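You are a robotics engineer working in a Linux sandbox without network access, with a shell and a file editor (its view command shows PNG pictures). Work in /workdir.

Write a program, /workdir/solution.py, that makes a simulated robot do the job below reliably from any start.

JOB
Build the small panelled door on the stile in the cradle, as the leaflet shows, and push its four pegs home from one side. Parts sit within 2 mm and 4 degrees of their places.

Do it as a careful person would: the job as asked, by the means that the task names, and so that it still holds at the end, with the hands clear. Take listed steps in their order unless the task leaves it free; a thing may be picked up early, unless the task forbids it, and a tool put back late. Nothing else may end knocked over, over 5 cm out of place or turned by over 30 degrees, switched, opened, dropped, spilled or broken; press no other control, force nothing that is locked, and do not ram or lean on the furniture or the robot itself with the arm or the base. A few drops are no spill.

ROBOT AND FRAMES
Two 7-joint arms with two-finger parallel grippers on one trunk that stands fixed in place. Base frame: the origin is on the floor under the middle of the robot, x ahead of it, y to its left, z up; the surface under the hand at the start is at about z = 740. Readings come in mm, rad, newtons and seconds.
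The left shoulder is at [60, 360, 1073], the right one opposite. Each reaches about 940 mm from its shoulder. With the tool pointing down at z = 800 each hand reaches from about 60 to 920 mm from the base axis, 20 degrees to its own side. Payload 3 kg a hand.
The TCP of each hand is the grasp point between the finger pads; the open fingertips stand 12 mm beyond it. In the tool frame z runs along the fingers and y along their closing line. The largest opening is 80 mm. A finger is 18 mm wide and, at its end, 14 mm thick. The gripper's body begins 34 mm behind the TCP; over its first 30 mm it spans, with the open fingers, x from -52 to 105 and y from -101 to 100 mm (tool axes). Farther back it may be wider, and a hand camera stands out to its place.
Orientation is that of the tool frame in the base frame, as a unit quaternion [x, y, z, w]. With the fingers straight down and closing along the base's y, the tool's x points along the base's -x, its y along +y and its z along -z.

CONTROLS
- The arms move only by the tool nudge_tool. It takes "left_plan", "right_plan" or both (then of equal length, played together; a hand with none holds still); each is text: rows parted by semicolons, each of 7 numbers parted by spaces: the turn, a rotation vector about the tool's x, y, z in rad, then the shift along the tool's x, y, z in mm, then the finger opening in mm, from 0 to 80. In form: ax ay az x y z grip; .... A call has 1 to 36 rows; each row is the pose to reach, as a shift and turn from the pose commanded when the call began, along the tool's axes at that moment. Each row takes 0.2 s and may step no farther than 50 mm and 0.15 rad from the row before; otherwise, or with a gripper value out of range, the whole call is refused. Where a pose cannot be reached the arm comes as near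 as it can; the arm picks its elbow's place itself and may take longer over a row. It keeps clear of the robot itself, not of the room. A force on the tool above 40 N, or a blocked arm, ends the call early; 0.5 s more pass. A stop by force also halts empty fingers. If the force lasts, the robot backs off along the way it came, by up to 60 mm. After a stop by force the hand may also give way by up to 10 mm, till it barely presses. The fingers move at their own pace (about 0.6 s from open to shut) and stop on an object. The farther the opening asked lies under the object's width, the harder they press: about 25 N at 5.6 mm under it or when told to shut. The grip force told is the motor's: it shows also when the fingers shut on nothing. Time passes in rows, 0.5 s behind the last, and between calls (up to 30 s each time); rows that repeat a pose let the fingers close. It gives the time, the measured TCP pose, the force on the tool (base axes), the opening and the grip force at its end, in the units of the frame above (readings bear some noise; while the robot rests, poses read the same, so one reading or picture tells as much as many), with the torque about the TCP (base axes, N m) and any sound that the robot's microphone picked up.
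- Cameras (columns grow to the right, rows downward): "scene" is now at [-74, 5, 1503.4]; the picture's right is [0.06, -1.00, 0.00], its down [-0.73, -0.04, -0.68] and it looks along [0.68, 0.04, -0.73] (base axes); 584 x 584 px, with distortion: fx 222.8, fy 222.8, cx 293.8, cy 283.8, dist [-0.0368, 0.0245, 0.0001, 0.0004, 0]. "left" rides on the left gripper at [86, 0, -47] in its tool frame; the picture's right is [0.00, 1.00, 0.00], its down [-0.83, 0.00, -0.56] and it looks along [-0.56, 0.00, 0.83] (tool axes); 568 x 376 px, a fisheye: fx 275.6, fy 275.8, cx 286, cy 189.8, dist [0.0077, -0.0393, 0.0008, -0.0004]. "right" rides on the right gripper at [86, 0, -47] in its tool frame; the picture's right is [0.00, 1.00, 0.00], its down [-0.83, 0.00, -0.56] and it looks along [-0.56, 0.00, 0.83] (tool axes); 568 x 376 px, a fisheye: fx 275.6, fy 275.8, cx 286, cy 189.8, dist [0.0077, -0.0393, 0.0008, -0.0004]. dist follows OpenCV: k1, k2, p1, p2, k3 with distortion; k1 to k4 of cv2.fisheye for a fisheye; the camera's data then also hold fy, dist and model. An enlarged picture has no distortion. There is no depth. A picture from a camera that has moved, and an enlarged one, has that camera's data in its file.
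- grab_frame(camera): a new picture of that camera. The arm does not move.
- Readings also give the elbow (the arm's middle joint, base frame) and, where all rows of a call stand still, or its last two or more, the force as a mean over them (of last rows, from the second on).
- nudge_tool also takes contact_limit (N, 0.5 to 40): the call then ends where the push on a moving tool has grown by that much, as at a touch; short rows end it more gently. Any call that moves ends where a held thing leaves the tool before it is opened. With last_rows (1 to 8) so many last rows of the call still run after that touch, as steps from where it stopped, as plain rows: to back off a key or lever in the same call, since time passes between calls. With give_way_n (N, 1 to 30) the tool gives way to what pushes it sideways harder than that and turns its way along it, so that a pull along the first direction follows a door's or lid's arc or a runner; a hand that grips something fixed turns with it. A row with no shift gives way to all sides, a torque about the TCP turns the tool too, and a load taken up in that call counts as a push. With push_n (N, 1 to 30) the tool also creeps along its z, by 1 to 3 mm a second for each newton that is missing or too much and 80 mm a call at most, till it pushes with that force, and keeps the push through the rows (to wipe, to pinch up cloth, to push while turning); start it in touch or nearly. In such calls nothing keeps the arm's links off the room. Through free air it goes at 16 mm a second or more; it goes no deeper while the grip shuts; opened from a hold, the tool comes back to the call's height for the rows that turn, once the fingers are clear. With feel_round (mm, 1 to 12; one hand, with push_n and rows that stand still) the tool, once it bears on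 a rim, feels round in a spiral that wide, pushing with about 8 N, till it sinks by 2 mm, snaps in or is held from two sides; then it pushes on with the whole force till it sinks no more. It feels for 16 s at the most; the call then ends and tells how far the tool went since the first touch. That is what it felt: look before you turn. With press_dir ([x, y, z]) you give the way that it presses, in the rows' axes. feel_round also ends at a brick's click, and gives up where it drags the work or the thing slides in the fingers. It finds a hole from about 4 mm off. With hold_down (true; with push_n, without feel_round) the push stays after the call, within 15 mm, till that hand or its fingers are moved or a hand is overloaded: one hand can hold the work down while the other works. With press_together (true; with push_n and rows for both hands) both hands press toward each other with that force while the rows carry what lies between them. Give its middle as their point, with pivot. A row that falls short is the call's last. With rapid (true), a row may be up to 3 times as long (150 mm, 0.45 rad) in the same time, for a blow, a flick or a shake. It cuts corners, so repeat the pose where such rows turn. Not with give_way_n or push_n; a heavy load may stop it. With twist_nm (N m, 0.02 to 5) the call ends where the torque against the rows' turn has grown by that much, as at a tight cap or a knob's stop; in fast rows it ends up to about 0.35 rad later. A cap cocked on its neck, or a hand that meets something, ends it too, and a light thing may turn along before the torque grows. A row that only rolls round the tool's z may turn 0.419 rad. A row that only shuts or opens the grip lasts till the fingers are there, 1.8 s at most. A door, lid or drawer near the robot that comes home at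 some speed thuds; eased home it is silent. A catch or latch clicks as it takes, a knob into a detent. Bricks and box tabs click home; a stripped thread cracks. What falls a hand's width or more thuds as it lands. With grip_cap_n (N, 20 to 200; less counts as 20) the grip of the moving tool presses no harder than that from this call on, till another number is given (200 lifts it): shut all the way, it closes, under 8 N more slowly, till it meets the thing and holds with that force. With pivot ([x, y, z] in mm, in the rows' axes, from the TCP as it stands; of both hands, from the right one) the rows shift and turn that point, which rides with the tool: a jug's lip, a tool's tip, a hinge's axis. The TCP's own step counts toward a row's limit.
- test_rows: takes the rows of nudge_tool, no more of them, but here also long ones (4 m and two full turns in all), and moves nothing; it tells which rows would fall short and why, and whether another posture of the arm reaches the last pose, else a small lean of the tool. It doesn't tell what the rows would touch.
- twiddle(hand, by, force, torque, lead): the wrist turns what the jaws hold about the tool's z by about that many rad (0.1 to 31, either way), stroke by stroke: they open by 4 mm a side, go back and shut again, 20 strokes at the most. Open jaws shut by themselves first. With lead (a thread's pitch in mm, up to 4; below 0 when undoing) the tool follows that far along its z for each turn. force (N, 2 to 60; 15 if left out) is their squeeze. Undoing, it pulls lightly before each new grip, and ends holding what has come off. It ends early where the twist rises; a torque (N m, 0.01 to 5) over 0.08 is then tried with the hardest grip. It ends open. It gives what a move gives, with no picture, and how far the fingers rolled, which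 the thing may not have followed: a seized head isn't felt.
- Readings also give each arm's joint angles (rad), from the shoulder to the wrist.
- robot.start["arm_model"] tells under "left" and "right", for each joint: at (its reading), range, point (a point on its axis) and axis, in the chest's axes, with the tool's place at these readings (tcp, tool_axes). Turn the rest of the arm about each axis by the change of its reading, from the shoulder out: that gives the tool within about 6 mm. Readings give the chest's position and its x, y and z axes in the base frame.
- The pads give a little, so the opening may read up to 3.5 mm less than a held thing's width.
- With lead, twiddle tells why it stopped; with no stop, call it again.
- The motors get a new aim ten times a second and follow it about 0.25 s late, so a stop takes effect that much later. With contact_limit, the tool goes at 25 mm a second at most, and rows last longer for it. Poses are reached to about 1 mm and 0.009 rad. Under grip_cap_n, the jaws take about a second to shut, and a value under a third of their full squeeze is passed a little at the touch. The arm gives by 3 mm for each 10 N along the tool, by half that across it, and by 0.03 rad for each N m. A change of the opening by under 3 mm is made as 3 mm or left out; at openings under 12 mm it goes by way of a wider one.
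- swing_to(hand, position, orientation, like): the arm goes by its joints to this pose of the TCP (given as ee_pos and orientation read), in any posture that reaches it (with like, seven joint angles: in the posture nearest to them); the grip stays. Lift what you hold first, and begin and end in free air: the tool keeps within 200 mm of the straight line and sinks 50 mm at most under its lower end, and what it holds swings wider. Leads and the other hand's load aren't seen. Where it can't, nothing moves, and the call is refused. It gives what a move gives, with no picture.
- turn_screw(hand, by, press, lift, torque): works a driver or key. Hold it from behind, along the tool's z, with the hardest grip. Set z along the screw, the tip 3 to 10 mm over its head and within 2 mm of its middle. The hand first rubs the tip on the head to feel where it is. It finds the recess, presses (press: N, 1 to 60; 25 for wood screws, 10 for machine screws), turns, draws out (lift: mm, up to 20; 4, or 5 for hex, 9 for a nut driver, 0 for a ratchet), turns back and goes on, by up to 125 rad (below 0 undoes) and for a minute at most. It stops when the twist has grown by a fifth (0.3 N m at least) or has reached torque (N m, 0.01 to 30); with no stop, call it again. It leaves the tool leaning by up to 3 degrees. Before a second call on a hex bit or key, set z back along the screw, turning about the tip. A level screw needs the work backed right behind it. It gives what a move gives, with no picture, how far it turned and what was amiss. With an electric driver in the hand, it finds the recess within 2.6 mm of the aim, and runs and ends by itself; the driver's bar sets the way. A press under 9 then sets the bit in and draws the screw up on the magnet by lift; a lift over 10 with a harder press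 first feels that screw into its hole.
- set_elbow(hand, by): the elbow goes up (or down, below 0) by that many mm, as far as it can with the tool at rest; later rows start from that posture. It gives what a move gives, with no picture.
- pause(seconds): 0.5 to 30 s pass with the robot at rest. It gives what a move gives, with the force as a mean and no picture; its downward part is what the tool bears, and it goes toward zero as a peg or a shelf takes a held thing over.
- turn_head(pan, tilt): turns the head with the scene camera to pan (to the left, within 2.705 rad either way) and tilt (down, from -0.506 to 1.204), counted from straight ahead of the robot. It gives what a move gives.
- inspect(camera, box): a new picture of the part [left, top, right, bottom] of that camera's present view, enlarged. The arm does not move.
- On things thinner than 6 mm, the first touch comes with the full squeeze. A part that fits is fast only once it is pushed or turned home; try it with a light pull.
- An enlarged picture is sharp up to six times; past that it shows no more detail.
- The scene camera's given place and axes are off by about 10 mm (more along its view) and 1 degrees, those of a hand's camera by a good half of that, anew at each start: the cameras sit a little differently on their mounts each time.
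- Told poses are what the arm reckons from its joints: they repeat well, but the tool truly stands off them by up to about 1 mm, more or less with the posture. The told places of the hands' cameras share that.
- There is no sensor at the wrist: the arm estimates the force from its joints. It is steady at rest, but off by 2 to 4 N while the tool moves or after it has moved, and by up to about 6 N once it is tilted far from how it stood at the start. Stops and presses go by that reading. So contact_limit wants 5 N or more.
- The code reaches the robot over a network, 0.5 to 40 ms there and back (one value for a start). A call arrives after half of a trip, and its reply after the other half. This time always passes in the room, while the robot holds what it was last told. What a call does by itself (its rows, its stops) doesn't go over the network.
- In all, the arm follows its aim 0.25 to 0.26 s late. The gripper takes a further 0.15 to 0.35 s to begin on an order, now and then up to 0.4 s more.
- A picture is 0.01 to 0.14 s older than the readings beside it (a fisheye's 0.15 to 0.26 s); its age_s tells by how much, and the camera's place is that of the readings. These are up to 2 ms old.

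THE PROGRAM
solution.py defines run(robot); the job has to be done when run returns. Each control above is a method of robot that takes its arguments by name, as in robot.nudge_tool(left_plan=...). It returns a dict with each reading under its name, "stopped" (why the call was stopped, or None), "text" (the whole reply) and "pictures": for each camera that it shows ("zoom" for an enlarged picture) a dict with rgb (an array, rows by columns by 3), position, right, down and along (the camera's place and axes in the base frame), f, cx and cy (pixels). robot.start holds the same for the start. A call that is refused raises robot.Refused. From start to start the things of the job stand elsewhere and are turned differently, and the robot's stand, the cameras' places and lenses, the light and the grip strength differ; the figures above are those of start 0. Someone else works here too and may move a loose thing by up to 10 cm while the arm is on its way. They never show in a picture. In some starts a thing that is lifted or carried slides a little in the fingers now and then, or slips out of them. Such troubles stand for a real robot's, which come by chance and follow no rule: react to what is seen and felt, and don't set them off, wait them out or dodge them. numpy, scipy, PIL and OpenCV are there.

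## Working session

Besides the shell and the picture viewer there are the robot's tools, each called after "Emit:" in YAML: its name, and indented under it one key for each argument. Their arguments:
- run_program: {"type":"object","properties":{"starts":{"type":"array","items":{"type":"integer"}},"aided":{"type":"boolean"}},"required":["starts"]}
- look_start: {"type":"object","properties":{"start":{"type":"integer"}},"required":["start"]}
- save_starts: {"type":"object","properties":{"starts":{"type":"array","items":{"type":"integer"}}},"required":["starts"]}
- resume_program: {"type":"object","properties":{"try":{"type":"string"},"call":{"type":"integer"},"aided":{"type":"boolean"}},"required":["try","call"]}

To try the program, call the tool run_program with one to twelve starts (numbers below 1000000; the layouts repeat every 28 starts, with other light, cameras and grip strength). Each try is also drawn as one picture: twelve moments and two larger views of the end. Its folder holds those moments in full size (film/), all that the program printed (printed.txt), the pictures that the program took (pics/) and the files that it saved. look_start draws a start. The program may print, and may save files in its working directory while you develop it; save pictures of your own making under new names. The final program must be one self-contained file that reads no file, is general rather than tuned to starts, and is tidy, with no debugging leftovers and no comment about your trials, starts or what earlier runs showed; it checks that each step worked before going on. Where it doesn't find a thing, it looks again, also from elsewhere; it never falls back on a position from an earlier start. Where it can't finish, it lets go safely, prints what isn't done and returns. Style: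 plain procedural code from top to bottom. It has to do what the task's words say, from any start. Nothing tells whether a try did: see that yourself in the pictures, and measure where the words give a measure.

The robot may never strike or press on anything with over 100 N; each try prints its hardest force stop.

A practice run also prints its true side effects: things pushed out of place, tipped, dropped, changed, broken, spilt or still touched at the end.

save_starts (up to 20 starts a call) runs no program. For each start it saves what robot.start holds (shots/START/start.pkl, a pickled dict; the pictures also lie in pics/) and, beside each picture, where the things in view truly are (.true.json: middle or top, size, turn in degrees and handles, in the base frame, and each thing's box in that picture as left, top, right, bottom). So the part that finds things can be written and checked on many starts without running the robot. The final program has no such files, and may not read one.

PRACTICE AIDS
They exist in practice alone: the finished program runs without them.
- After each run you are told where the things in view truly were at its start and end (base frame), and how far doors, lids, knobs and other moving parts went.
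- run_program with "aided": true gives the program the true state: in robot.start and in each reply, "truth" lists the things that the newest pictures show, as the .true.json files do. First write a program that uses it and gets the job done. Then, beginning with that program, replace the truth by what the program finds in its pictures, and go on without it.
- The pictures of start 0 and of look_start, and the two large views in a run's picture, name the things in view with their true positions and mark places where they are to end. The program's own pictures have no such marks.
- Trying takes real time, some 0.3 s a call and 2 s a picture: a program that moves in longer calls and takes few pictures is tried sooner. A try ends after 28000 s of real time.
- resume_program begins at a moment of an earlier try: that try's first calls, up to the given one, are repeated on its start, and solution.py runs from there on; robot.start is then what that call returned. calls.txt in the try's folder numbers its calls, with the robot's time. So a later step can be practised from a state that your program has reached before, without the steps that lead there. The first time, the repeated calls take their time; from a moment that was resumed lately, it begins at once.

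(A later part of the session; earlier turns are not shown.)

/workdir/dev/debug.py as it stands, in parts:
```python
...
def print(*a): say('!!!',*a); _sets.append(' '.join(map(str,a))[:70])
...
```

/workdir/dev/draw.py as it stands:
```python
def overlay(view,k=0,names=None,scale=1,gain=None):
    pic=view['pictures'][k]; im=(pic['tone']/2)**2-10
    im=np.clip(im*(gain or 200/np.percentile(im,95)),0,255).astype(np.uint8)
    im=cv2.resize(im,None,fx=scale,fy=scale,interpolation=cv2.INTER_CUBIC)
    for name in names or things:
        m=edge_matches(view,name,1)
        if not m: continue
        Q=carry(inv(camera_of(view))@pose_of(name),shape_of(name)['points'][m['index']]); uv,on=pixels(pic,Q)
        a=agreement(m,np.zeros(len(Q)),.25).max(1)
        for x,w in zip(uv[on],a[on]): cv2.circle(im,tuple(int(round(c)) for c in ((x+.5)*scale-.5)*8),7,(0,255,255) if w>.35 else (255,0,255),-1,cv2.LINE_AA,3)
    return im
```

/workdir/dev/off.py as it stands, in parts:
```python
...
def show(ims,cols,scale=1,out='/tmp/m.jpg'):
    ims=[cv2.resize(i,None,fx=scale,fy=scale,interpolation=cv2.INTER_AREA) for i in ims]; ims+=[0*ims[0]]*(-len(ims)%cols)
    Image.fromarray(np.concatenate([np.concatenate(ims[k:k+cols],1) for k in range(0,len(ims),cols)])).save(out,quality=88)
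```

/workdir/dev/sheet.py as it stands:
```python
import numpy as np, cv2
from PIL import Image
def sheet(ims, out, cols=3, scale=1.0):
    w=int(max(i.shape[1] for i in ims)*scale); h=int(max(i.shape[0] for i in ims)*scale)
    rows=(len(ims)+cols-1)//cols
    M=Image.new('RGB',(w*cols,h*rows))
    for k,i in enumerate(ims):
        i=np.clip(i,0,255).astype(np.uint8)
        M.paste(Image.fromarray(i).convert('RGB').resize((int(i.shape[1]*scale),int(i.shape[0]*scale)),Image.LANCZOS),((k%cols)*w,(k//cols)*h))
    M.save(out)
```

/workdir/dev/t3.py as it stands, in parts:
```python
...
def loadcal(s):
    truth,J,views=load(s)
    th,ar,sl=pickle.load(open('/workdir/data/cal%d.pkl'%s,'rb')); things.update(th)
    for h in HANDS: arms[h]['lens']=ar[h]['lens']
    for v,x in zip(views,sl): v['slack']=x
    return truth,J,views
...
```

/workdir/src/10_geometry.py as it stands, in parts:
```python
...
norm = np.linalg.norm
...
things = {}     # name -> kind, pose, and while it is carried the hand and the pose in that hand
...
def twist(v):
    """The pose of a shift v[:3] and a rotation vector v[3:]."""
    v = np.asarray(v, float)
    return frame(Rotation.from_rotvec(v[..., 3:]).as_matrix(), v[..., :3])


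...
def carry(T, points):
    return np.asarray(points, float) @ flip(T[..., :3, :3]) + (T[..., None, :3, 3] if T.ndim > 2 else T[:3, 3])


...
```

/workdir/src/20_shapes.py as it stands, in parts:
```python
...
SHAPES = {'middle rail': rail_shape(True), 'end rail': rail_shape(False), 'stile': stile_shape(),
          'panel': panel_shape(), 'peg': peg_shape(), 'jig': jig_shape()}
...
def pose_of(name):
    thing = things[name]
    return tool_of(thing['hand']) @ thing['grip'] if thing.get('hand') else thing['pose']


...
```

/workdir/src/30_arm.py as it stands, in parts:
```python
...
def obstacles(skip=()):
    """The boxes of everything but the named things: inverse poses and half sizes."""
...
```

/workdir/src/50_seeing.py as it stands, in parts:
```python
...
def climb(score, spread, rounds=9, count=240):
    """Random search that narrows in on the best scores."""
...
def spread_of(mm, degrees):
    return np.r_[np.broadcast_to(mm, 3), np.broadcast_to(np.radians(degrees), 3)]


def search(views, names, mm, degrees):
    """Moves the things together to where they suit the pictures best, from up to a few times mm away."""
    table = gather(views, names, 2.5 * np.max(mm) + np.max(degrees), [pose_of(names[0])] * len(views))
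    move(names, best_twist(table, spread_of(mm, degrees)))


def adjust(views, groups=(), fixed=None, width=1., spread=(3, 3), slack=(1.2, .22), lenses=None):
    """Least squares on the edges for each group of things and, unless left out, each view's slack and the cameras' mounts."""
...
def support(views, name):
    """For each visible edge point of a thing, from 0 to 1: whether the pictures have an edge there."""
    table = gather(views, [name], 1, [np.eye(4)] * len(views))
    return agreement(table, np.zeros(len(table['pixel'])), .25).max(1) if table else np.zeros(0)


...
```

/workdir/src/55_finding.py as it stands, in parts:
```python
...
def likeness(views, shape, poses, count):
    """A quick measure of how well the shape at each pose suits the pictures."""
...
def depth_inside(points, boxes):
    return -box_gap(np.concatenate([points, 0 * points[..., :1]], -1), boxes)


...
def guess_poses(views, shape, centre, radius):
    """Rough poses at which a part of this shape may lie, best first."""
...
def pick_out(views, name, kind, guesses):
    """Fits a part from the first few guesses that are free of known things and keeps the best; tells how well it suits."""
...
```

```bash
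cd /workdir && cat src/70_handling.py src/75_joining.py src/80_job.py
```

```text
# ---------------------------------------------------------------- handling a part

def check_hold(name):
    """Raises a setback if the jaws have lost the part."""
    thing = things[name]
    if thing.get('hand') and arms[thing['hand']]['gap'] < 2.5:
        thing.update(pose=pose_of(name), hand=None, lost=True)
        raise Setback('the %s slipped out of the jaws' % name)
    if thing.get('hand'):
        thing['width'] = arms[thing['hand']]['gap']


def release(robot, hand):
    """Opens the jaws a little and backs out."""
    name = held_by(hand)
    if name:
        things[name].update(pose=pose_of(name), hand=None)
    set_jaws(robot, hand, max(arms[hand]['gap'] + PLAY + 1, 13))
    glide(robot, hand, arms[hand]['aim'] @ shift(z=-45), 8)


def lift_askew(robot, hand, normal, stroke):
    """Draws a part that is pinched askew out of its slot: leaning against the pinch, so that it does not wedge."""
    aim = arms[hand]['aim']
    lean = frame(p=3 * np.sign(normal @ aim[:3, 2]) * normal) @ aim
    glide(robot, hand, lean)
    glide(robot, hand, frame(p=stroke) @ lean, 15)
    glide(robot, hand, frame(p=stroke * 1.1) @ lean, grip_cap_n=200)


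def check_neighbours(view, name):
    """Raises a setback if the view shows that another loose part has left its place."""
    for other in set(loose()) & set(standing()) - {name}:
        votes = support([view], other)
        if len(votes) > 150 and votes.mean() < .3:
            things[other]['lost'] = refit([view], other, None, 4, 4) < SEEN
            raise Setback('the %s has moved' % other)


def take(robot, name, plan):
    """Looks at the part from close by and shuts the jaws on it, where it lies or in the other hand."""
    hand, thing, giver = plan['hand'], things[name], things[name].get('hand')
    set_jaws(robot, hand, plan['width'] + PLAY + abs(plan['skew']) / 3)
    travel(robot, hand, plan['posture'])
    expected = pose_of(name)
    view = look(robot, hand, None, corners_of(name))
    check_hold(name)
    if refit([view], name, slides(name) if giver else None, 2.5 if giver else 2) < SEEN:
        thing['lost'] = not giver
        raise Setback('the %s is not where it was' % name)
    if max(apart(expected, pose_of(name))) > 6:
        raise Setback('the %s has moved' % name)
    if not giver:
        check_neighbours(view, name)
    target = as_told(hand, pose_of(name) @ plan['tool'] @ shift(z=3) @ spin(X, plan['skew']) @ shift(z=-3))
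    glide(robot, hand, target @ shift(z=-45), grip_cap_n=20 if plan['skew'] else 200)
    if not glide(robot, hand, target, 4, contact_limit=10):
        glide(robot, hand, target @ shift(z=-STAND_OFF))
        thing['failed'] = thing.get('failed', []) + [plan['tool']]
        raise Setback('the hand met something on its way to the %s' % name)
    set_jaws(robot, hand, 0)
    if not -4.5 < arms[hand]['gap'] - plan['width'] < 2 + abs(plan['skew']) / 3:
        release(robot, hand)
        thing['failed'] = thing.get('failed', []) + [plan['tool']]
        raise Setback('the jaws did not close on the %s' % name)
    stroke, normal = way_out(name), (pose_of(name) @ plan['tool'])[:3, 1]
    thing.update(hand=hand, grip=inv(plan['tool']), failed=[])
    if giver:
        release(robot, giver)
        rest(robot, giver)
    elif plan['skew']:
        lift_askew(robot, hand, normal, stroke)
    else:
        glide(robot, hand, frame(p=stroke) @ arms[hand]['aim'], 5)
    check_hold(name)


def study_grip(robot, name):
    """Measures how the part sits in the hand; a rail also shows its groove and hole well from here."""
    view = look(robot, things[name]['hand'], None, corners_of(name))
    check_hold(name)
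    if refit([view], name, slides(name)) > SEEN and 'rail' in name:
        weigh_rails([view], [name])


def pick_up(robot, names, goals):
    """Picks up the part that is easiest to bring to one of the goals; tells whether there was one."""
    plans = {name: plan_pick(name, ways_in(name, goals)) for name in names}
    name = min(plans, key=lambda name: plans[name][0], default=None)
    if name and plans[name][1]:
        rest(robot, OTHER[plans[name][1]['hand']])
        take(robot, name, plans[name][1])
    return bool(carried())


def bring(robot, name, goals):
    """Passes a held part on until a hand can carry it before one of the goals. Returns that goal."""
    thing, kind = things[name], things[name]['kind']
    goals = ways_in(name, goals)
    for _ in range(4):
        study_grip(robot, name)
        if thing['kind'] != kind:
            raise Setback('the %s is of the other kind' % name)
        hand = thing['hand']
        _, goal, posture = plan_placing(name, hand, inv(thing['grip']), goals, held_costs(name, goals, .8))
        if goal:
            rest(robot, OTHER[hand])
            travel(robot, hand, posture)
            thing['grip'] = thing['grip'] @ inv(goal['turn'])
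            return dict(goal, pose=goal['pose'] @ inv(goal['turn']))
        plan = plan_hand_over(name, goals)
        if not plan:
            break
        rest(robot, plan['hand'])
        travel(robot, hand, plan['offer'])
        take(robot, name, plan)
    thing['awkward'] = True
    raise Setback('there is no way to bring the %s to its place' % name)


def free_spots(name):
    """Places on the bench before the board, clear of the other parts, the nearest first."""
    spots = carry(pose_of('jig'), grid([-265], np.arange(-360, 361, 90), [0]))
    room = -depth_inside(spots[:, None], obstacles([name, 'jig']))
    return spots[np.argsort(norm(spots - pose_of(name)[:3, 3], axis=1) + 10 * np.maximum(0, 170 - room))][:3]


def put_aside(robot, name):
    """Lays a part flat on the bench."""
    lying = [spin(Z, yaw) @ spin(Y, side) for yaw, side in grid(np.arange(0, 180, 30), (-90, 90))]
    goals = [dict(pose=frame(p=spot + shape_of(name)['boxes'][0, 1, 0] * Z) @ T, way=-Z, depth=20, cost=k / 2)
             for k, spot in enumerate(free_spots(name)) for T in lying]
    if not carried() and not pick_up(robot, [name], goals):
        raise Setback('there is no grip on the %s' % name)
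    goal, hand = bring(robot, name, goals), things[name]['hand']
    view = look(robot, hand, None, corners_of(name))
    check_hold(name)
    refit([view], name, slides(name))
    glide(robot, hand, as_told(hand, shift(z=5) @ goal['pose'] @ inv(things[name]['grip'])), 8, contact_limit=15)
    push(robot, hand, -Z, 8, 8)
    release(robot, hand)
    things[name]['lost'] = refit([look(robot, hand, None, corners_of(name))], name, None, 3, 3) < SEEN


def set_down(robot, name):
    """Lowers a held part onto the bench however it hangs in the jaws, and lets go."""
    hand, T = things[name]['hand'], frame(p=free_spots(name)[0]) @ DOWN
    lowest = min(carry(T @ things[name]['grip'], shape_of(name)['corners'])[:, 2].min(), T[2, 3] - 12)
    rest(robot, OTHER[hand])
    cost, posture = best_posture(hand, [shift(z=T[2, 3] + 40 - lowest) @ T], obstacles([name]))
    if np.isfinite(cost):
        travel(robot, hand, posture)
    push(robot, hand, -Z, corners_of(name)[:, 2].min() - BENCH + 10, 10)
    release(robot, hand)
    things[name]['lost'] = True


# ---------------------------------------------------------------- making the joints

def post_watcher(robot, name, goal):
    """Takes the free hand to where its camera sees the joint from another side; returns the hands that see it."""
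    hand, kind = things[name]['hand'], things[name]['kind']
    poses = [frame(p=-goal['way'] * (goal['depth'] + 5) * k) @ goal['pose'] for k in (1, .5, 0)]
    tools = [T @ inv(things[name]['grip']) for T in poses]
    points = carry(poses[0], grid((4, 12, 20), (-3, 3), (-3, 3))) if kind == 'peg' else carry(poses[1], shape_of(name)['skin'][::4])
    azimuth = {'panel': 20, 'stile': 20, 'peg': 70}.get(kind, 55) * SIDE[hand]
    for distance in (200, 270, 340, 420)[kind != 'peg':]:
        posture = viewpoint(OTHER[hand], points, azimuth, 28, distance, tools + [tools[-1] @ shift(z=-45)])
        if posture is not None:
            set_jaws(robot, OTHER[hand], 80)
            travel(robot, OTHER[hand], posture)
            return hand, OTHER[hand]
    return hand,


def look_at_joint(robot, name, way, eyes):
    """Views of a part, with close ones of the end that goes in."""
    part = corners_of(name)
    end = part[part @ way > (part @ way).max() - 8]
    spots = [end.mean(0) + grid(*[(-30, 30)] * 3)]
    if things[name]['kind'] == 'stile':
        spots = [spots[0] + pose_of(name)[:3, 1] * y for y in (-120, 120)]
    return [look(robot, hand, None, part, *spots) for hand in eyes]


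def line_up(robot, name, goal, eyes):
    """Brings the part to just before its joint, by sight."""
    hand = things[name]['hand']
    for attempt in range(6):
        views = look_at_joint(robot, name, goal['way'], eyes)
        check_hold(name)
        if refit(views, name, slides(name)) < SEEN:
            raise Setback('the %s is not seen in the hand' % name)
        target = goal_for(goal['joint'], goal['short'] + goal['depth'] + 5)['pose']
        if things[name]['kind'] == 'peg':
            set_pose(name, pose_of(name) @ spin(X, -np.degrees(untwist(inv(target) @ pose_of(name))[3])))
        if np.isinf(held_costs(name, [goal_for(goal['joint'], goal['short'])], -1)[0]):
            raise Setback('the %s has slid in the jaws' % name)
        error = largest_gap(name, pose_of(name), target)
        if glide(robot, hand, target @ inv(pose_of(name)) @ arms[hand]['aim'], 6, contact_limit=15) and error < 1.2 + .2 * attempt:
            return
    raise Setback('the %s would not line up' % name)


def measure_joint(robot, name, joint, eyes, missing):
    """Looks whether a part that was let go stands in the joint, and how far it stands proud."""
    thing, way, depth = things[name], way_into(joint), JOINTS[joint][4]
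    thing.update(joint=joint, lost=False, inspected=False, proud=max(0, missing), pose=frame(p=-way * max(0, missing)) @ seat_of(joint))
    inward = way @ thing['pose'][:3, :3]
    changes = frame(p=inward * (thing['proud'] - np.arange(0, depth, .7))[:, None])
    views = look_at_joint(robot, name, way, eyes)
    if refit(views, name, changes, .4 + abs(inward), 2 if thing['kind'] == 'peg' else .5) < SEEN:
        thing.update(joint=None, lost=True)
        raise Setback('the %s does not stand in its joint' % name)
    proud, aside, degrees = misfit(name, joint)
    thing.update(proud=max(0, proud), seated=np.hypot(proud, aside) < 2 and degrees < (6 if thing['kind'] == 'peg' else 4))


def insert(robot, name, goal):
    """Pushes the held part into its joint and lets go."""
    hand, joint, way = things[name]['hand'], goal['joint'], goal['way']
    eyes, level = post_watcher(robot, name, goal), things[name]['kind'] == 'peg'
    for _ in range(3):
        line_up(robot, name, goal, eyes)
        for force in (8, 22):
            missing = misfit(name, joint)[0] - goal['short']
            if force == 8 or 1 < missing < goal['depth'] - 5:
                push(robot, hand, way, missing + (1.5 if level else force / 2.5) * (not goal['short']), force)
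                check_hold(name)
            if arms[hand]['hindered']:
                rest(robot, OTHER[hand])
                eyes = [hand]
        missing = misfit(name, joint)[0] - goal['short']
        if missing < 4 or missing < goal['depth'] / 2 < 20:
            release(robot, hand)
            return measure_joint(robot, name, joint, eyes, missing + goal['short'] * level)
        glide(robot, hand, frame(p=-way * (goal['depth'] + 8 - missing)) @ arms[hand]['aim'], 3)
    raise Setback('the %s would not go in' % name)


def press_home(robot, name):
    """Presses with shut fingertips on a part that stands proud of its seat."""
    joint, kind = things[name]['joint'], things[name]['kind']
    way, missing, T = way_into(joint), things[name]['proud'], pose_of(name)
    spot = T[:3, 3] + way * ((corners_of(name) - T[:3, 3]) @ way).min()
    if kind == 'stile':
        spot += T[:3, 1] * np.clip(-8000 * T[:3, 1] @ way, -100, 100)
    plan = plan_press(name, spot, way, missing)
    if not plan:
        raise Setback('the %s cannot be pressed home' % name)
    hand = plan['hand']
    rest(robot, OTHER[hand])
    set_jaws(robot, hand, 0)
    travel(robot, hand, plan['posture'])
    settle([look(robot, hand, None, corners_of(name))])
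    touch = as_told(hand, frame(p=pose_of(name)[:3, 3] - T[:3, 3]) @ plan['tool'])
    glide(robot, hand, frame(p=-way * 6) @ touch, 8, contact_limit=15)
    push(robot, hand, way, missing + (9 if kind == 'peg' else 22), 28)
    glide(robot, hand, frame(p=-way * 45) @ touch, 8)
    measure_joint(robot, name, joint, [hand], 0)


def face_door(robot, hand, points):
    """Takes a hand to where its camera sees these points of the door from the front and from its own side."""
    rest(robot, OTHER[hand])
    for distance in (230, 300, 380):
        posture = viewpoint(hand, points, -50 * SIDE[hand], 22, distance)
        if posture is not None:
            set_jaws(robot, hand, 80)
            return travel(robot, hand, posture)
    raise Setback('the %s hand has no view of the door' % hand)


def inspect_door(robot):
    """Measures each part of the door once more, from the side on which it stands."""
    for hand in HANDS:
        joints = [joint for joint in fitted() if OTHER[hand] not in joint and not things[fitted()[joint]].get('inspected')]
        if joints:
            face_door(robot, hand, np.array([seat_of(joint)[:3, 3] for joint in joints]))
        for joint in joints:
            name = fitted()[joint]
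            measure_joint(robot, name, joint, [hand], things[name]['proud'])
            things[name]['inspected'] = True


# ---------------------------------------------------------------- the job

RAILS = {'rail %d' % k: 'middle rail' for k in (1, 2, 3)}
PROUD = {'panel': 3, 'stile': 1.1, 'peg': 1.1}      # a part that stands farther out of its seat is pressed home
EARLY = ('right end rail', 'lower left peg', 'lower right peg')     # these leave more room for the rest
SHORT = {'panel': (0, 8, 16, 24), 'peg': (0, 3, 6, 10)}     # how early the jaws may let go where they have no room


def lying_on(name):
    """The loose parts that are in the way of lifting this one."""
    skin = carry(pose_of(name), shape_of(name)['skin'])
    swept = np.concatenate([skin + z * Z for z in range(8, 60, 8)])
    return [other for other in loose() if other != name
            and depth_inside(swept, obstacles(set(things) - {other})) > 0 and pose_of(other)[2, 3] > pose_of(name)[2, 3]]


def clear_way(robot, kind, goals):
    """Puts aside a loose part that lies on one of this kind, or hems it in."""
    for name in loose(kind):
        for other in lying_on(name):
            return put_aside(robot, (lying_on(other) or [other])[0])
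        for other in loose():
            if other != name and things[other]['kind'] not in ('panel', 'peg') and plan_pick(name, ways_in(name, goals), [other])[1]:
                return put_aside(robot, other)
    things[loose(kind)[0]]['lost'] = kind != 'peg'
    raise Setback('there is no grip on the %s' % kind)


def fit_next(robot, kind):
    """Fits one loose part of this kind, or first clears the way for it."""
    goals = [goal_for(joint, short) for joint in JOINTS for short in SHORT.get(kind, [0])
             if JOINTS[joint][0] == kind and joint not in fitted()]
    due = [goal for goal in goals if goal['joint'] in EARLY] or goals
    later = [dict(goal, cost=goal['cost'] + 3) for goal in goals if 'upper' in goal['joint'] and due is not goals]
    free = [name for name in loose(kind) if not lying_on(name)]
    if carried() and things[carried()].pop('awkward', False):
        set_down(robot, carried())
    elif carried() and carried() not in loose(kind):
        put_aside(robot, carried())
    elif carried() or pick_up(robot, free, due) or (later and pick_up(robot, free, later)):
        insert(robot, carried(), bring(robot, carried(), due + later))
    else:
        clear_way(robot, kind, due)


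def find_lost(robot, name):
    """Looks for a part in the joint at which it was last known, then round that place."""
    last = pose_of(name)
    for joint in JOINTS:
        if JOINTS[joint][0] == things[name]['kind'] and joint not in fitted():
            missing, aside, _ = misfit(name, joint)
            if aside < 6 and missing < JOINTS[joint][4] + 15:
                hand = 'right' if 'right' in joint else 'left'
                face_door(robot, hand, carry(seat_of(joint), shape_of(name)['corners']))
                try:
                    return measure_joint(robot, name, joint, [hand], min(missing, JOINTS[joint][4] / 3))
                except Setback:
                    set_pose(name, last)
    thing = things.pop(name)
    try:
        find_parts(robot, {name: thing['kind']}, last[:3, 3] * [1, 1, 0] + (BENCH + 30) * Z)
    finally:
        things.setdefault(name, thing)


def next_step(robot):
    """Does what is due next; tells whether there was anything left to do."""
    if carried():
        set_jaws(robot, things[carried()]['hand'], 0)
        check_hold(carried())
    lost = [name for name in things if things[name].get('lost')]
    proud = [name for name in fitted().values()
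             if things[name]['proud'] > PROUD.get(things[name]['kind'], 1.5) and things[name].get('pressed', 0) < 3]
    kinds = [kind for kind, *_ in JOINTS.values() if loose(kind)]
    if not set(RAILS) <= set(things):
        things.clear()
        views = find_jig(robot)
        find_parts(robot, RAILS, carry(pose_of('jig'), (-10, 330, 20)), views)
    elif lost:
        find_lost(robot, lost[0])
    elif proud and not carried():
        things[proud[0]]['pressed'] = things[proud[0]].get('pressed', 0) + 1
        press_home(robot, proud[0])
    elif kinds:
        fit_next(robot, kinds[0])
    elif not all(things[name]['inspected'] for name in fitted().values()):
        inspect_door(robot)
    else:
        return False
    return True


def leave(robot):
    """Sets down what is still held and takes both hands clear."""
    for hand in HANDS * 3:
        try:
            if carried():
                set_down(robot, carried())
            rest(robot, hand)
        except Setback as setback:
            print(setback)


def run(robot):
    set_up_arms(robot.start)
    setbacks = []
    while len(setbacks) < 30 and max(map(setbacks.count, setbacks), default=0) < 4:
        try:
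            if not next_step(robot):
                break
        except Setback as setback:
            print(setback)
            setbacks.append(str(setback))
    leave(robot)
    undone = [joint for joint in JOINTS if joint not in fitted() or not things[fitted()[joint]]['seated']]
    print('not in place: ' + ', '.join(undone) if undone else 'the door is built and pegged')
```

```bash
cd /workdir && cat dev/t3.py dev/off.py dev/debug.py && ls runs data
```

```text
exec(open('/workdir/dev/off.py').read())
def loadcal(s):
    truth,J,views=load(s)
    th,ar,sl=pickle.load(open('/workdir/data/cal%d.pkl'%s,'rb')); things.update(th)
    for h in HANDS: arms[h]['lens']=ar[h]['lens']
    for v,x in zip(views,sl): v['slack']=x
    return truth,J,views
if __name__=='__main__':
  for s in range(14):
    truth,J,views=loadcal(s); t=time.time()
    V=views[2:6]; c=carry(J,(0,340,0))
    E=straight_edges(V,c,330,26); t1=time.time()-t
    F=candidates(V,'middle rail',c,330)
    R=np.array([x['centre'] for x in truth if 'rail' in x['name']])
    print(s,len(E),sum(not is_explained(e,things) for e in E),'%.1f %.1f'%(t1,time.time()-t),' '.join('%.2f:%d(%.0f)'%(sc,norm(R-T[:3,3],axis=1).argmin(),norm(R-T[:3,3],axis=1).min()) for sc,T in F))
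import sys,glob,pickle,time
sys.path.insert(0,'/workdir/dev')
from sheet import sheet
for _f in sorted(glob.glob('/workdir/src/*.py')): exec(compile(open(_f).read(),_f,'exec'))
exec(open('/workdir/dev/draw.py').read())
np.set_printoptions(precision=2,suppress=True,linewidth=170)
def load(s):
    truth,J,log=pickle.load(open('/workdir/data/%d.pkl'%s,'rb'))
    things.clear(); views=[]
    for l in log:
        arms.clear(); arms.update({h:dict(a,error=np.eye(4)) for h,a in l['arms'].items()})
        views.append(make_view(l['hand'],l['pics']))
    return truth,J,views
import json
from PIL import Image
def shots_of(run):
    return sorted(glob.glob('/workdir/runs/%s/pics/*zoom.png'%run),key=lambda f:int(f.split('/')[-1].split('_')[0]))
def read_shot(f):
    d=json.load(open(f[:-3]+'json')); d['rgb']=np.array(Image.open(f).convert('RGB')); return d
def snap(run,k,key='refits'):
    r=pickle.load(open('/workdir/runs/%s/%s.pkl'%(run,key),'rb'))[k]; arms.update(r['arms']); things.clear(); things.update(r['things']); F=shots_of(run)
    return r,[dict(v,pictures=make_view(v['hand'],[read_shot(F[i]) for i in v['shots']])['pictures']) for v in r['views']]
def show(ims,cols,scale=1,out='/tmp/m.jpg'):
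    ims=[cv2.resize(i,None,fx=scale,fy=scale,interpolation=cv2.INTER_AREA) for i in ims]; ims+=[0*ims[0]]*(-len(ims)%cols)
    Image.fromarray(np.concatenate([np.concatenate(ims[k:k+cols],1) for k in range(0,len(ims),cols)])).save(out,quality=88)


import time, os, pickle, traceback, copy, builtins
from PIL import Image
np.set_printoptions(precision=2,suppress=True,linewidth=170)
_t0=time.time(); _n=[0]; _calls=[0]; _rt=[0]; _shots=[0]; _log=open('log.txt','w'); _sets=[]; _refits=[]
def say(*a): builtins.print('[%4.0f %3d]'%(time.time()-_t0,_calls[0]),*a,flush=True,file=_log)
def print(*a): say('!!!',*a); _sets.append(' '.join(map(str,a))[:70])
def pv(T): return untwist(T)*[1,1,1,57.3,57.3,57.3]
def save_sheet(ims,tag):
    _n[0]+=1; M=np.concatenate(ims,1); Image.fromarray(M).save('v%03d_%s.jpg'%(_n[0],tag.replace(' ','_')),quality=80); return _n[0]
def wrap(fn,after=None,before=None):
    f=globals()[fn]
    def g(*a,**k):
        b=before(*a,**k) if before else None
        r=f(*a,**k)
        if after: after(r,b,*a,**k)
        return r
    globals()[fn]=g
def _mv(r,b,hand,shots): r['shots']=list(range(_shots[0]-len(shots),_shots[0]))
wrap('make_view',_mv)
def bare(views): return [{k:copy.deepcopy(x) for k,x in v.items() if k!='pictures'} for v in views]
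def _pre(views,name,changes=None,*a):
    _refits.append(dict(things=copy.deepcopy(things),arms=copy.deepcopy(arms),views=bare(views),name=name,changes=None if changes is None else len(changes),args=a))
    return pose_of(name)
def _refit(r,b,views,name,*a,**k):
    n=save_sheet([overlay(v,i) for v in views for i in range(min(2,len(v['pictures'])))],name)
    say(' refit v%d'%n,name,'score %.2f'%r,'n',[len(support([v],name)) for v in views],'moved',np.round(pv(inv(b)@pose_of(name)),1),'at',np.round(pose_of(name)[:3,3],1),
        'views',np.array([view_suits(v) for v in views]),np.round([norm(v['slack'][:3]) for v in views],1),*(['gap',arms[things[name]['hand']]['gap']] if things[name].get('hand') else []))
wrap('refit',_refit,_pre)
_finds=[]
def _pf(views,shape,centre,radius): _finds.append(dict(things=copy.deepcopy(things),arms=copy.deepcopy(arms),views=bare(views),centre=centre,kind=[k for k in SHAPES if SHAPES[k] is shape][0]))
wrap('guess_poses',None,_pf)
wrap('take',None,lambda robot,name,plan: say('take',name,things[name]['kind'],plan['hand'],'w',plan['width'],'skew',plan['skew'],'tcp in part',plan['tool'][:3,3],'z',(pose_of(name)@plan['tool'])[:3,2],'from',things[name].get('hand')))
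wrap('set_jaws',lambda r,b,robot,hand,o: o==0 and say(' gap',hand,arms[hand]['gap']))
wrap('push',lambda r,b,robot,hand,way,d,f: say(' push',hand,'asked %.1f went %.1f'%(d,(arms[hand]['pose'][:3,3]-b)@way),'limit',f,r,'F',arms[hand]['force']),lambda robot,hand,*a: arms[hand]['pose'][:3,3])
wrap('insert',None,lambda robot,name,goal: say('insert',name,goal.get('joint'),things[name]['hand'],'short',goal['short'],'z',arms[things[name]['hand']]['pose'][:3,2]))
wrap('set_down',None,lambda robot,name: say('set down',name))
wrap('inspect_door',None,lambda robot: say('inspect'))
wrap('put_aside',None,lambda robot,name: say('put aside',name))
wrap('weigh_rails',lambda *a: say(' votes',{n:(t['kind'][:3],np.round(t['votes']-t['votes'].max()).tolist()) for n,t in things.items() if 'rail' in n and not t.get('joint')}))
wrap('pick_out',lambda r,b,views,name,*a: say(' pick_out',name,'%.2f'%r,pose_of(name)[:3,3] if name in things else ''))
wrap('calibrate',lambda r,b,views: say('calibrated',r,pv(pose_of('jig')),[pv(arms[h]['lens']) for h in HANDS],np.array([support([v],'jig').mean() for v in views])))
wrap('measure_joint',lambda r,b,robot,name,joint,*a: say('SEATED',name,joint,np.array(misfit(name,joint)),'jig',pv(pose_of('jig'))[[0,1,2,5]]))
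wrap('press_home',None,lambda robot,name: say('press',name,things[name]['proud']))
def _save(robot):
    pickle.dump((things,arms),open('state_%d.pkl'%_calls[0],'wb')); say('--- step')
wrap('next_step',None,_save)
class Spy:
    def __init__(s,r): s.r=r; s.start=r.start; s.Refused=r.Refused
    def __getattr__(s,k):
        f=getattr(s.r,k)
        def g(**kw):
            t=time.time(); rep=f(**kw); _calls[0]+=1; _rt[0]+=time.time()-t; _shots[0]+=k=='inspect'
            for l in rep.get('text','').split('\n'):
                if any(w in l.lower() for w in ('heard','stopped','short')) and 'as was asked' not in l: say('   TEXT',k,l[:160])
            return rep
        return g
_run=run
def run(robot):
    try: _run(Spy(robot))
    except Exception: say(traceback.format_exc()); _sets.append(traceback.format_exc()[-300:])
    say('end; robot time',round(_rt[0]))
    pickle.dump(_finds,open('finds.pkl','wb')); pickle.dump(_refits,open('refits.pkl','wb'))
    builtins.print('fitted',len(fitted()),'proud',[round(float(things[n]['proud']),1) for n in fitted().values()],_sets[-6:],len(_sets))
data:
0.pkl
1.pkl
10.pkl
11.pkl
12.pkl
13.pkl
2.pkl
3.pkl
4.pkl
5.pkl
6.pkl
7.pkl
8.pkl
9.pkl
all0.pkl
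all1.pkl
all10.pkl
all11.pkl
all12.pkl
all13.pkl
all2.pkl
all3.pkl
all4.pkl
all5.pkl
all6.pkl
all7.pkl
all8.pkl
all9.pkl
cal0.pkl
cal1.pkl
cal10.pkl
cal11.pkl
cal12.pkl
cal13.pkl
cal2.pkl
cal3.pkl
cal4.pkl
cal5.pkl
cal6.pkl
cal7.pkl
cal8.pkl
cal9.pkl

runs:
002_start0
003_start3
004_start3
005_start3
006_start3
007_start0
007_start10
008_start1
008_start11
008_start12
008_start13
008_start2
008_start3
008_start4
008_start5
008_start6
008_start7
008_start8
008_start9
009_start6
010_start6
011_start6
012_start6
013_start6
014_start6
015_start6
016_start0
016_start1
016_start2
016_start3
016_start5
016_start7
017_start1
017_start3
017_start4
017_start6
017_start8
017_start9
018_start1
019_start10
019_start11
019_start12
019_start13
019_start34
019_start35
019_start4
019_start9
```

```bash
cd /workdir && cat > /tmp/b.py <<'E'
__name__='x'; exec(open('/workdir/dev/t3.py').read())
s=9
truth,J,views=loadcal(s); V=views[2:6]; c=carry(J,(-10,330,20))
R=[x for x in truth if 'rail' in x['name']]
print(R)
t=time.time(); G=guess_poses(V,SHAPES['middle rail'],c,330); print(len(G),time.time()-t)
C=np.array([x['centre'] for x in R])
for k,T in enumerate(G): print(k,norm(C-T[:3,3],axis=1).argmin(),'%.1f'%norm(C-T[:3,3],axis=1).min(),T[:3,3],T[:3,2],T[:3,0])
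for n in ('rail 1','rail 2'):
    print(pick_out(V,n,'middle rail',G),pose_of(n)[:3,3])
t=time.time(); G2=guess_poses(V,SHAPES['middle rail'],c,330); print(len(G2),time.time()-t)
for k,T in enumerate(G2): print(k,norm(C-T[:3,3],axis=1).argmin(),'%.1f'%norm(C-T[:3,3],axis=1).min(),T[:3,3],T[:3,2],T[:3,0], depth_inside(carry(T,SHAPES['middle rail']['skin']),obstacles()))
print(pick_out(V,'rail 3','middle rail',G2))
show([overlay(v,0) for v in V],2,1)
E
python3 /tmp/b.py
```

```text
[{'name': 'end rail', 'centre': [844.0, 324.0, 763.0], 'size': [40.0, 22.0, 162.0], 'yaw': -166.0, 'tilt': 90, 'foot_top_z': [752.0, 774.0]}, {'name': 'end rail', 'centre': [753.0, 423.0, 759.0], 'size': [40.0, 22.0, 162.0], 'yaw': 102.0, 'tilt': 93, 'foot_top_z': [738.0, 781.0]}, {'name': 'middle rail', 'centre': [793.0, 262.0, 763.0], 'size': [40.0, 22.0, 162.0], 'yaw': -17.0, 'tilt': 90, 'foot_top_z': [752.0, 774.0]}]
48 6.687635898590088
0 1 1.7 [751.51 422.21 759.46] [ 0.98  0.19 -0.08] [-0.01 -0.32 -0.95]
1 1 0.8 [752.25 422.77 758.7 ] [-0.98 -0.19  0.1 ] [-0.03 -0.32 -0.95]
2 1 1.3 [751.69 422.86 759.15] [ 0.98  0.19 -0.06] [0.   0.32 0.95]
3 1 0.9 [753.66 422.93 759.68] [-0.98 -0.19  0.04] [ 0.02 -0.31 -0.95]
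4 2 3.3 [792.59 261.34 766.21] [-0.3  -0.95 -0.02] [ 0.11 -0.01 -0.99]
5 1 1.2 [754.22 423.09 758.86] [-0.98 -0.18  0.06] [ 0.   -0.31 -0.95]
6 0 2.7 [844.63 325.44 765.15] [ 0.26 -0.96  0.  ] [ 0.1   0.03 -0.99]
7 0 3.3 [844.14 326.48 765.14] [ 0.24 -0.97 -0.04] [ 0.09  0.06 -0.99]
8 2 1.5 [793.66 263.04 762.2 ] [0.27 0.96 0.02] [-0.1   0.05 -0.99]
9 2 0.6 [793.06 262.52 763.37] [ 0.31  0.95 -0.04] [-0.11 -0.   -0.99]
10 0 1.4 [843.77 323.16 764.14] [-0.25  0.97  0.02] [-0.11 -0.01 -0.99]
11 0 2.6 [842.78 324.46 765.27] [-0.24  0.97 -0.04] [-0.09 -0.06 -0.99]
12 2 2.5 [791.98 262.82 765.16] [ 0.29  0.95 -0.04] [-0.11 -0.01 -0.99]
13 0 2.3 [845.29 323.17 764.69] [ 0.25 -0.96  0.07] [ 0.12 -0.04 -0.99]
14 2 7.8 [794.4  268.44 767.15] [-0.29 -0.96  0.  ] [ 0.1  -0.03 -0.99]
15 2 3.5 [792.87 264.44 765.48] [0.26 0.96 0.08] [-0.08  0.11 -0.99]
16 0 168.9 [947.79 191.14 773.52] [-0.03 -1.    0.03] [-0.67 -0.   -0.74]
17 0 164.3 [945.31 195.48 777.21] [-0. -1.  0.] [-0.67  0.   -0.74]
18 0 3.2 [842.37 326.51 764.06] [-0.2   0.98 -0.06] [-0.09 -0.08 -0.99]
19 0 147.4 [958.53 231.73 772.65] [-0.01 -1.    0.02] [0.81 0.   0.59]
20 0 6.3 [848.73 326.6  766.28] [ 0.25 -0.97  0.  ] [-0.3  -0.08  0.95]
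21 1 8.7 [760.77 426.87 759.19] [ 0.98  0.19 -0.06] [-0.04 -0.11 -0.99]
22 0 172.0 [961.96 202.14 791.53] [-0.  1.  0.] [-0.5  -0.    0.87]
23 2 221.6 [782.5   51.62 831.78] [ 0.01  1.   -0.03] [-0.91 -0.01 -0.41]
24 0 185.5 [962.38 183.83 790.53] [-0.01  1.    0.01] [-0.5  -0.01  0.87]
25 0 117.0 [956.45 356.34 765.21] [0. 1. 0.] [-0.67  0.   -0.74]
26 2 21.0 [789.5  262.15 783.7 ] [-0.27 -0.96 -0.03] [-0.31  0.06  0.95]
27 0 180.5 [976.37 202.35 779.55] [ 0.01  1.   -0.01] [-0.67  0.02  0.74]
28 2 51.0 [763.68 277.67 801.65] [-0.02  1.    0.05] [-0.31 -0.05  0.95]
29 0 130.8 [972.59 308.35 781.09] [ 0.03 -1.   -0.05] [ 0.67  0.05 -0.74]
30 0 9.9 [842.45 327.7  772.  ] [ 0.26 -0.94 -0.21] [ 0.04  0.23 -0.97]
31 0 119.2 [956.01 362.72 776.04] [ 0.07 -1.   -0.06] [0.81 0.02 0.59]
32 2 188.5 [768.51  81.58 811.8 ] [-0.01  1.   -0.04] [-1.   -0.01  0.  ]
33 0 120.7 [959.84 357.36 769.73] [-0.08 -0.99  0.11] [-0.81  0.   -0.58]
34 0 128.0 [961.9  274.16 760.78] [ 0.02 -1.   -0.02] [-0.91 -0.01 -0.41]
35 1 10.6 [759.86 426.45 766.31] [ 0.97  0.19 -0.13] [0.11 0.13 0.99]
36 0 31.9 [833.35 333.89 791.43] [-0.42  0.75  0.51] [-0.22 -0.63  0.75]
37 1 17.9 [752.43 408.28 769.15] [ 0.98  0.18 -0.07] [ 0.03 -0.5  -0.86]
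38 1 193.2 [599.36 305.98 763.84] [-0.    1.   -0.01] [-0.1   0.01  0.99]
39 2 204.3 [599.05 197.87 763.07] [-0.01  0.99 -0.11] [-0.11  0.11  0.99]
40 0 33.8 [842.52 324.24 796.75] [ 0.26 -0.97  0.  ] [0.88 0.23 0.41]
41 1 144.8 [639.8  333.01 766.89] [ 0.    1.   -0.09] [-0.1  -0.09 -0.99]
42 0 34.1 [842.95 323.79 797.07] [ 0.28 -0.96 -0.04] [0.88 0.24 0.41]
43 1 17.1 [752.08 408.44 767.85] [ 0.97  0.17 -0.14] [-0.04 -0.51 -0.86]
44 2 277.4 [972.26  50.95 779.09] [-0.03 -1.    0.04] [ 0.67 -0.05 -0.74]
45 0 36.5 [839.25 335.11 797.45] [ 0.21 -0.97  0.07] [0.89 0.22 0.41]
46 0 29.3 [847.14 353.1  764.29] [-0.33  0.94  0.  ] [0.76 0.27 0.59]
47 2 196.3 [599.77 254.53 796.48] [-0.    1.   -0.03] [-0.1   0.03  0.99]
0.6796224103359605 [752.47 422.96 759.79]
0.6740547328028789 [843.87 324.45 763.09]
43 7.2364842891693115
0 2 3.3 [792.59 261.34 766.21] [-0.3  -0.95 -0.02] [ 0.11 -0.01 -0.99] 6.904297
1 2 7.8 [794.4  268.44 767.15] [-0.29 -0.96  0.  ] [ 0.1  -0.03 -0.99] 9.49292
2 0 154.0 [944.33 207.96 776.74] [-0.06 -1.    0.07] [-0.67 -0.01 -0.74] 0.15594482
3 0 168.9 [947.79 191.14 773.52] [-0.03 -1.    0.03] [-0.67 -0.   -0.74] 1.484436
4 2 2.6 [791.96 261.07 765.19] [0.26 0.96 0.08] [-0.08  0.11 -0.99] 3.8857422
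5 0 164.3 [945.31 195.48 777.21] [-0. -1.  0.] [-0.67  0.   -0.74] -3.6985474
6 0 147.4 [958.53 231.73 772.65] [-0.01 -1.    0.02] [0.81 0.   0.59] -0.020751953
7 2 12.4 [792.26 263.17 775.33] [0.27 0.96 0.02] [-0.3   0.07  0.95] -0.7829791
8 0 172.0 [961.96 202.14 791.53] [-0.  1.  0.] [-0.5  -0.    0.87] -6.1427155
9 2 221.6 [782.5   51.62 831.78] [ 0.01  1.   -0.03] [-0.91 -0.01 -0.41] 5.255127
10 0 185.5 [962.38 183.83 790.53] [-0.01  1.    0.01] [-0.5  -0.01  0.87] -4.6679754
11 2 14.2 [792.96 266.71 776.37] [ 0.31  0.95 -0.04] [-0.28  0.13  0.95] 3.0149536
12 0 117.0 [956.45 356.34 765.21] [0. 1. 0.] [-0.67  0.   -0.74] 1.6117554
13 2 21.0 [789.5  262.15 783.7 ] [-0.27 -0.96 -0.03] [-0.31  0.06  0.95] -6.72052
14 0 180.5 [976.37 202.35 779.55] [ 0.01  1.   -0.01] [-0.67  0.02  0.74] 6.654297
15 2 7.1 [789.92 256.14 765.45] [ 0.29  0.95 -0.04] [-0.11 -0.01 -0.99] 3.9995117
16 2 20.0 [790.88 263.14 782.86] [0.28 0.96 0.05] [ 0.11  0.02 -0.99] -3.9391465
17 2 22.8 [789.79 260.32 785.55] [-0.26 -0.96 -0.09] [-0.32 -0.01  0.95] -7.610336
18 2 51.0 [763.68 277.67 801.65] [-0.02  1.    0.05] [-0.31 -0.05  0.95] -0.31240872
19 0 130.8 [972.59 308.35 781.09] [ 0.03 -1.   -0.05] [ 0.67  0.05 -0.74] 3.6860352
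20 0 119.2 [956.01 362.72 776.04] [ 0.07 -1.   -0.06] [0.81 0.02 0.59] -0.35821533
21 2 188.5 [768.51  81.58 811.8 ] [-0.01  1.   -0.04] [-1.   -0.01  0.  ] 6.1734743
22 0 120.7 [959.84 357.36 769.73] [-0.08 -0.99  0.11] [-0.81  0.   -0.58] 0.6021118
23 0 128.0 [961.9  274.16 760.78] [ 0.02 -1.   -0.02] [-0.91 -0.01 -0.41] 3.6815186
24 1 24.5 [761.7  429.39 781.02] [ 0.98  0.19 -0.06] [0.04 0.11 0.99] 2.411499
25 1 26.3 [753.7  428.15 784.79] [ 0.98  0.19 -0.07] [0.05 0.12 0.99] 0.037052155
26 2 203.2 [600.13 199.59 749.15] [-0.02 -1.    0.  ] [-0.1   0.   -0.99] 3.9783325
27 0 143.2 [961.28 241.84 760.8 ] [-0.02 -1.    0.02] [-0.91  0.01 -0.41] 3.8759155
28 0 20.4 [841.8  328.5  782.82] [-0.24  0.97 -0.04] [-0.11  0.01  0.99] 1.947998
29 0 20.6 [843.45 329.25 782.95] [ 0.24 -0.97 -0.04] [ 0.11 -0.01  0.99] 5.090088
30 2 206.9 [596.59 267.08 827.7 ] [ 0.01  1.   -0.05] [-0.31 -0.04 -0.95] -57.141197
31 1 193.2 [599.36 305.98 763.84] [-0.    1.   -0.01] [-0.1   0.01  0.99] -2.418396
32 2 205.5 [636.46 138.69 813.15] [ 0.02 -1.    0.  ] [-0.1  -0.   -0.99] -9.2521925
33 2 204.3 [599.05 197.87 763.07] [-0.01  0.99 -0.11] [-0.11  0.11  0.99] -0.19940186
34 1 144.8 [639.8  333.01 766.89] [ 0.    1.   -0.09] [-0.1  -0.09 -0.99] 2.7810059
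35 2 277.4 [972.26  50.95 779.09] [-0.03 -1.    0.04] [ 0.67 -0.05 -0.74] 4.7771606
36 0 84.3 [809.84 376.11 819.74] [-0.42  0.75  0.51] [-0.22 -0.63  0.75] 2.4524536
37 2 196.3 [599.77 254.53 796.48] [-0.    1.   -0.03] [-0.1   0.03  0.99] -33.746403
38 2 48.4 [785.76 296.49 796.24] [-0.3  -0.94  0.18] [ 0.8  -0.15  0.58] 2.9760742
39 1 99.8 [765.72 517.32 788.95] [-0.27 -0.77  0.58] [-0.29 -0.51 -0.81] 2.21521
40 1 42.5 [751.76 465.4  762.16] [ 0.97  0.19 -0.13] [0.11 0.13 0.99] -0.038330078
41 2 50.2 [770.75 228.85 793.4 ] [0.14 0.9  0.41] [-0.76  0.36 -0.54] 2.642456
42 1 37.3 [758.28 402.12 789.45] [-1.    0.04 -0.06] [-0.05  0.31  0.95] 2.44635
0.34585108307283463
```

```bash
cd /workdir && cat > /tmp/b.py <<'E'
__name__='x'; exec(open('/workdir/dev/t3.py').read())
s=9
truth,J,views=loadcal(s); V=views[2:6]; c=carry(J,(-10,330,20))
G=guess_poses(V,SHAPES['middle rail'],c,330)
for n in ('rail 1','rail 2'):
    print(pick_out(V,n,'middle rail',G),pose_of(n)[:3,3])
shape=SHAPES['middle rail']; name='rail 3'; boxes=obstacles()
for k in (4,8,9,12):
    T=G[k]
    step = climb(lambda tries, _: likeness(V, shape, T @ twist(tries), 300), spread_of(2.5, 4), 6, 120)
    things[name] = dict(kind='middle rail', pose=T @ twist(step))
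    print(k,pose_of(name)[:3,3])
    search(V, [name], 3, 4); search(V, [name], 1.5, 2); adjust(V, [[name]], [], slack=None)
    votes=support(V,name); print(pose_of(name)[:3,3],votes.sum()/(len(votes)+100),depth_inside(carry(pose_of(name), shape['skin']), boxes))
show([overlay(v,0) for v in V],2,1)
E
python3 /tmp/b.py
```

```text
0.6796224103359605 [752.47 422.96 759.79]
0.6740547328028789 [843.87 324.45 763.09]
4 [793.69 262.28 763.09]
[793.37 262.54 763.13] 0.684120140137943 8.628723
8 [793.71 262.08 762.51]
[793.35 262.55 763.12] 0.6836301349370749 8.602051
9 [793.75 262.12 763.12]
[793.37 262.54 763.13] 0.6844840814282825 8.627869
12 [793.85 261.94 762.32]
[793.37 262.54 763.13] 0.6838801800801414 8.631775
```

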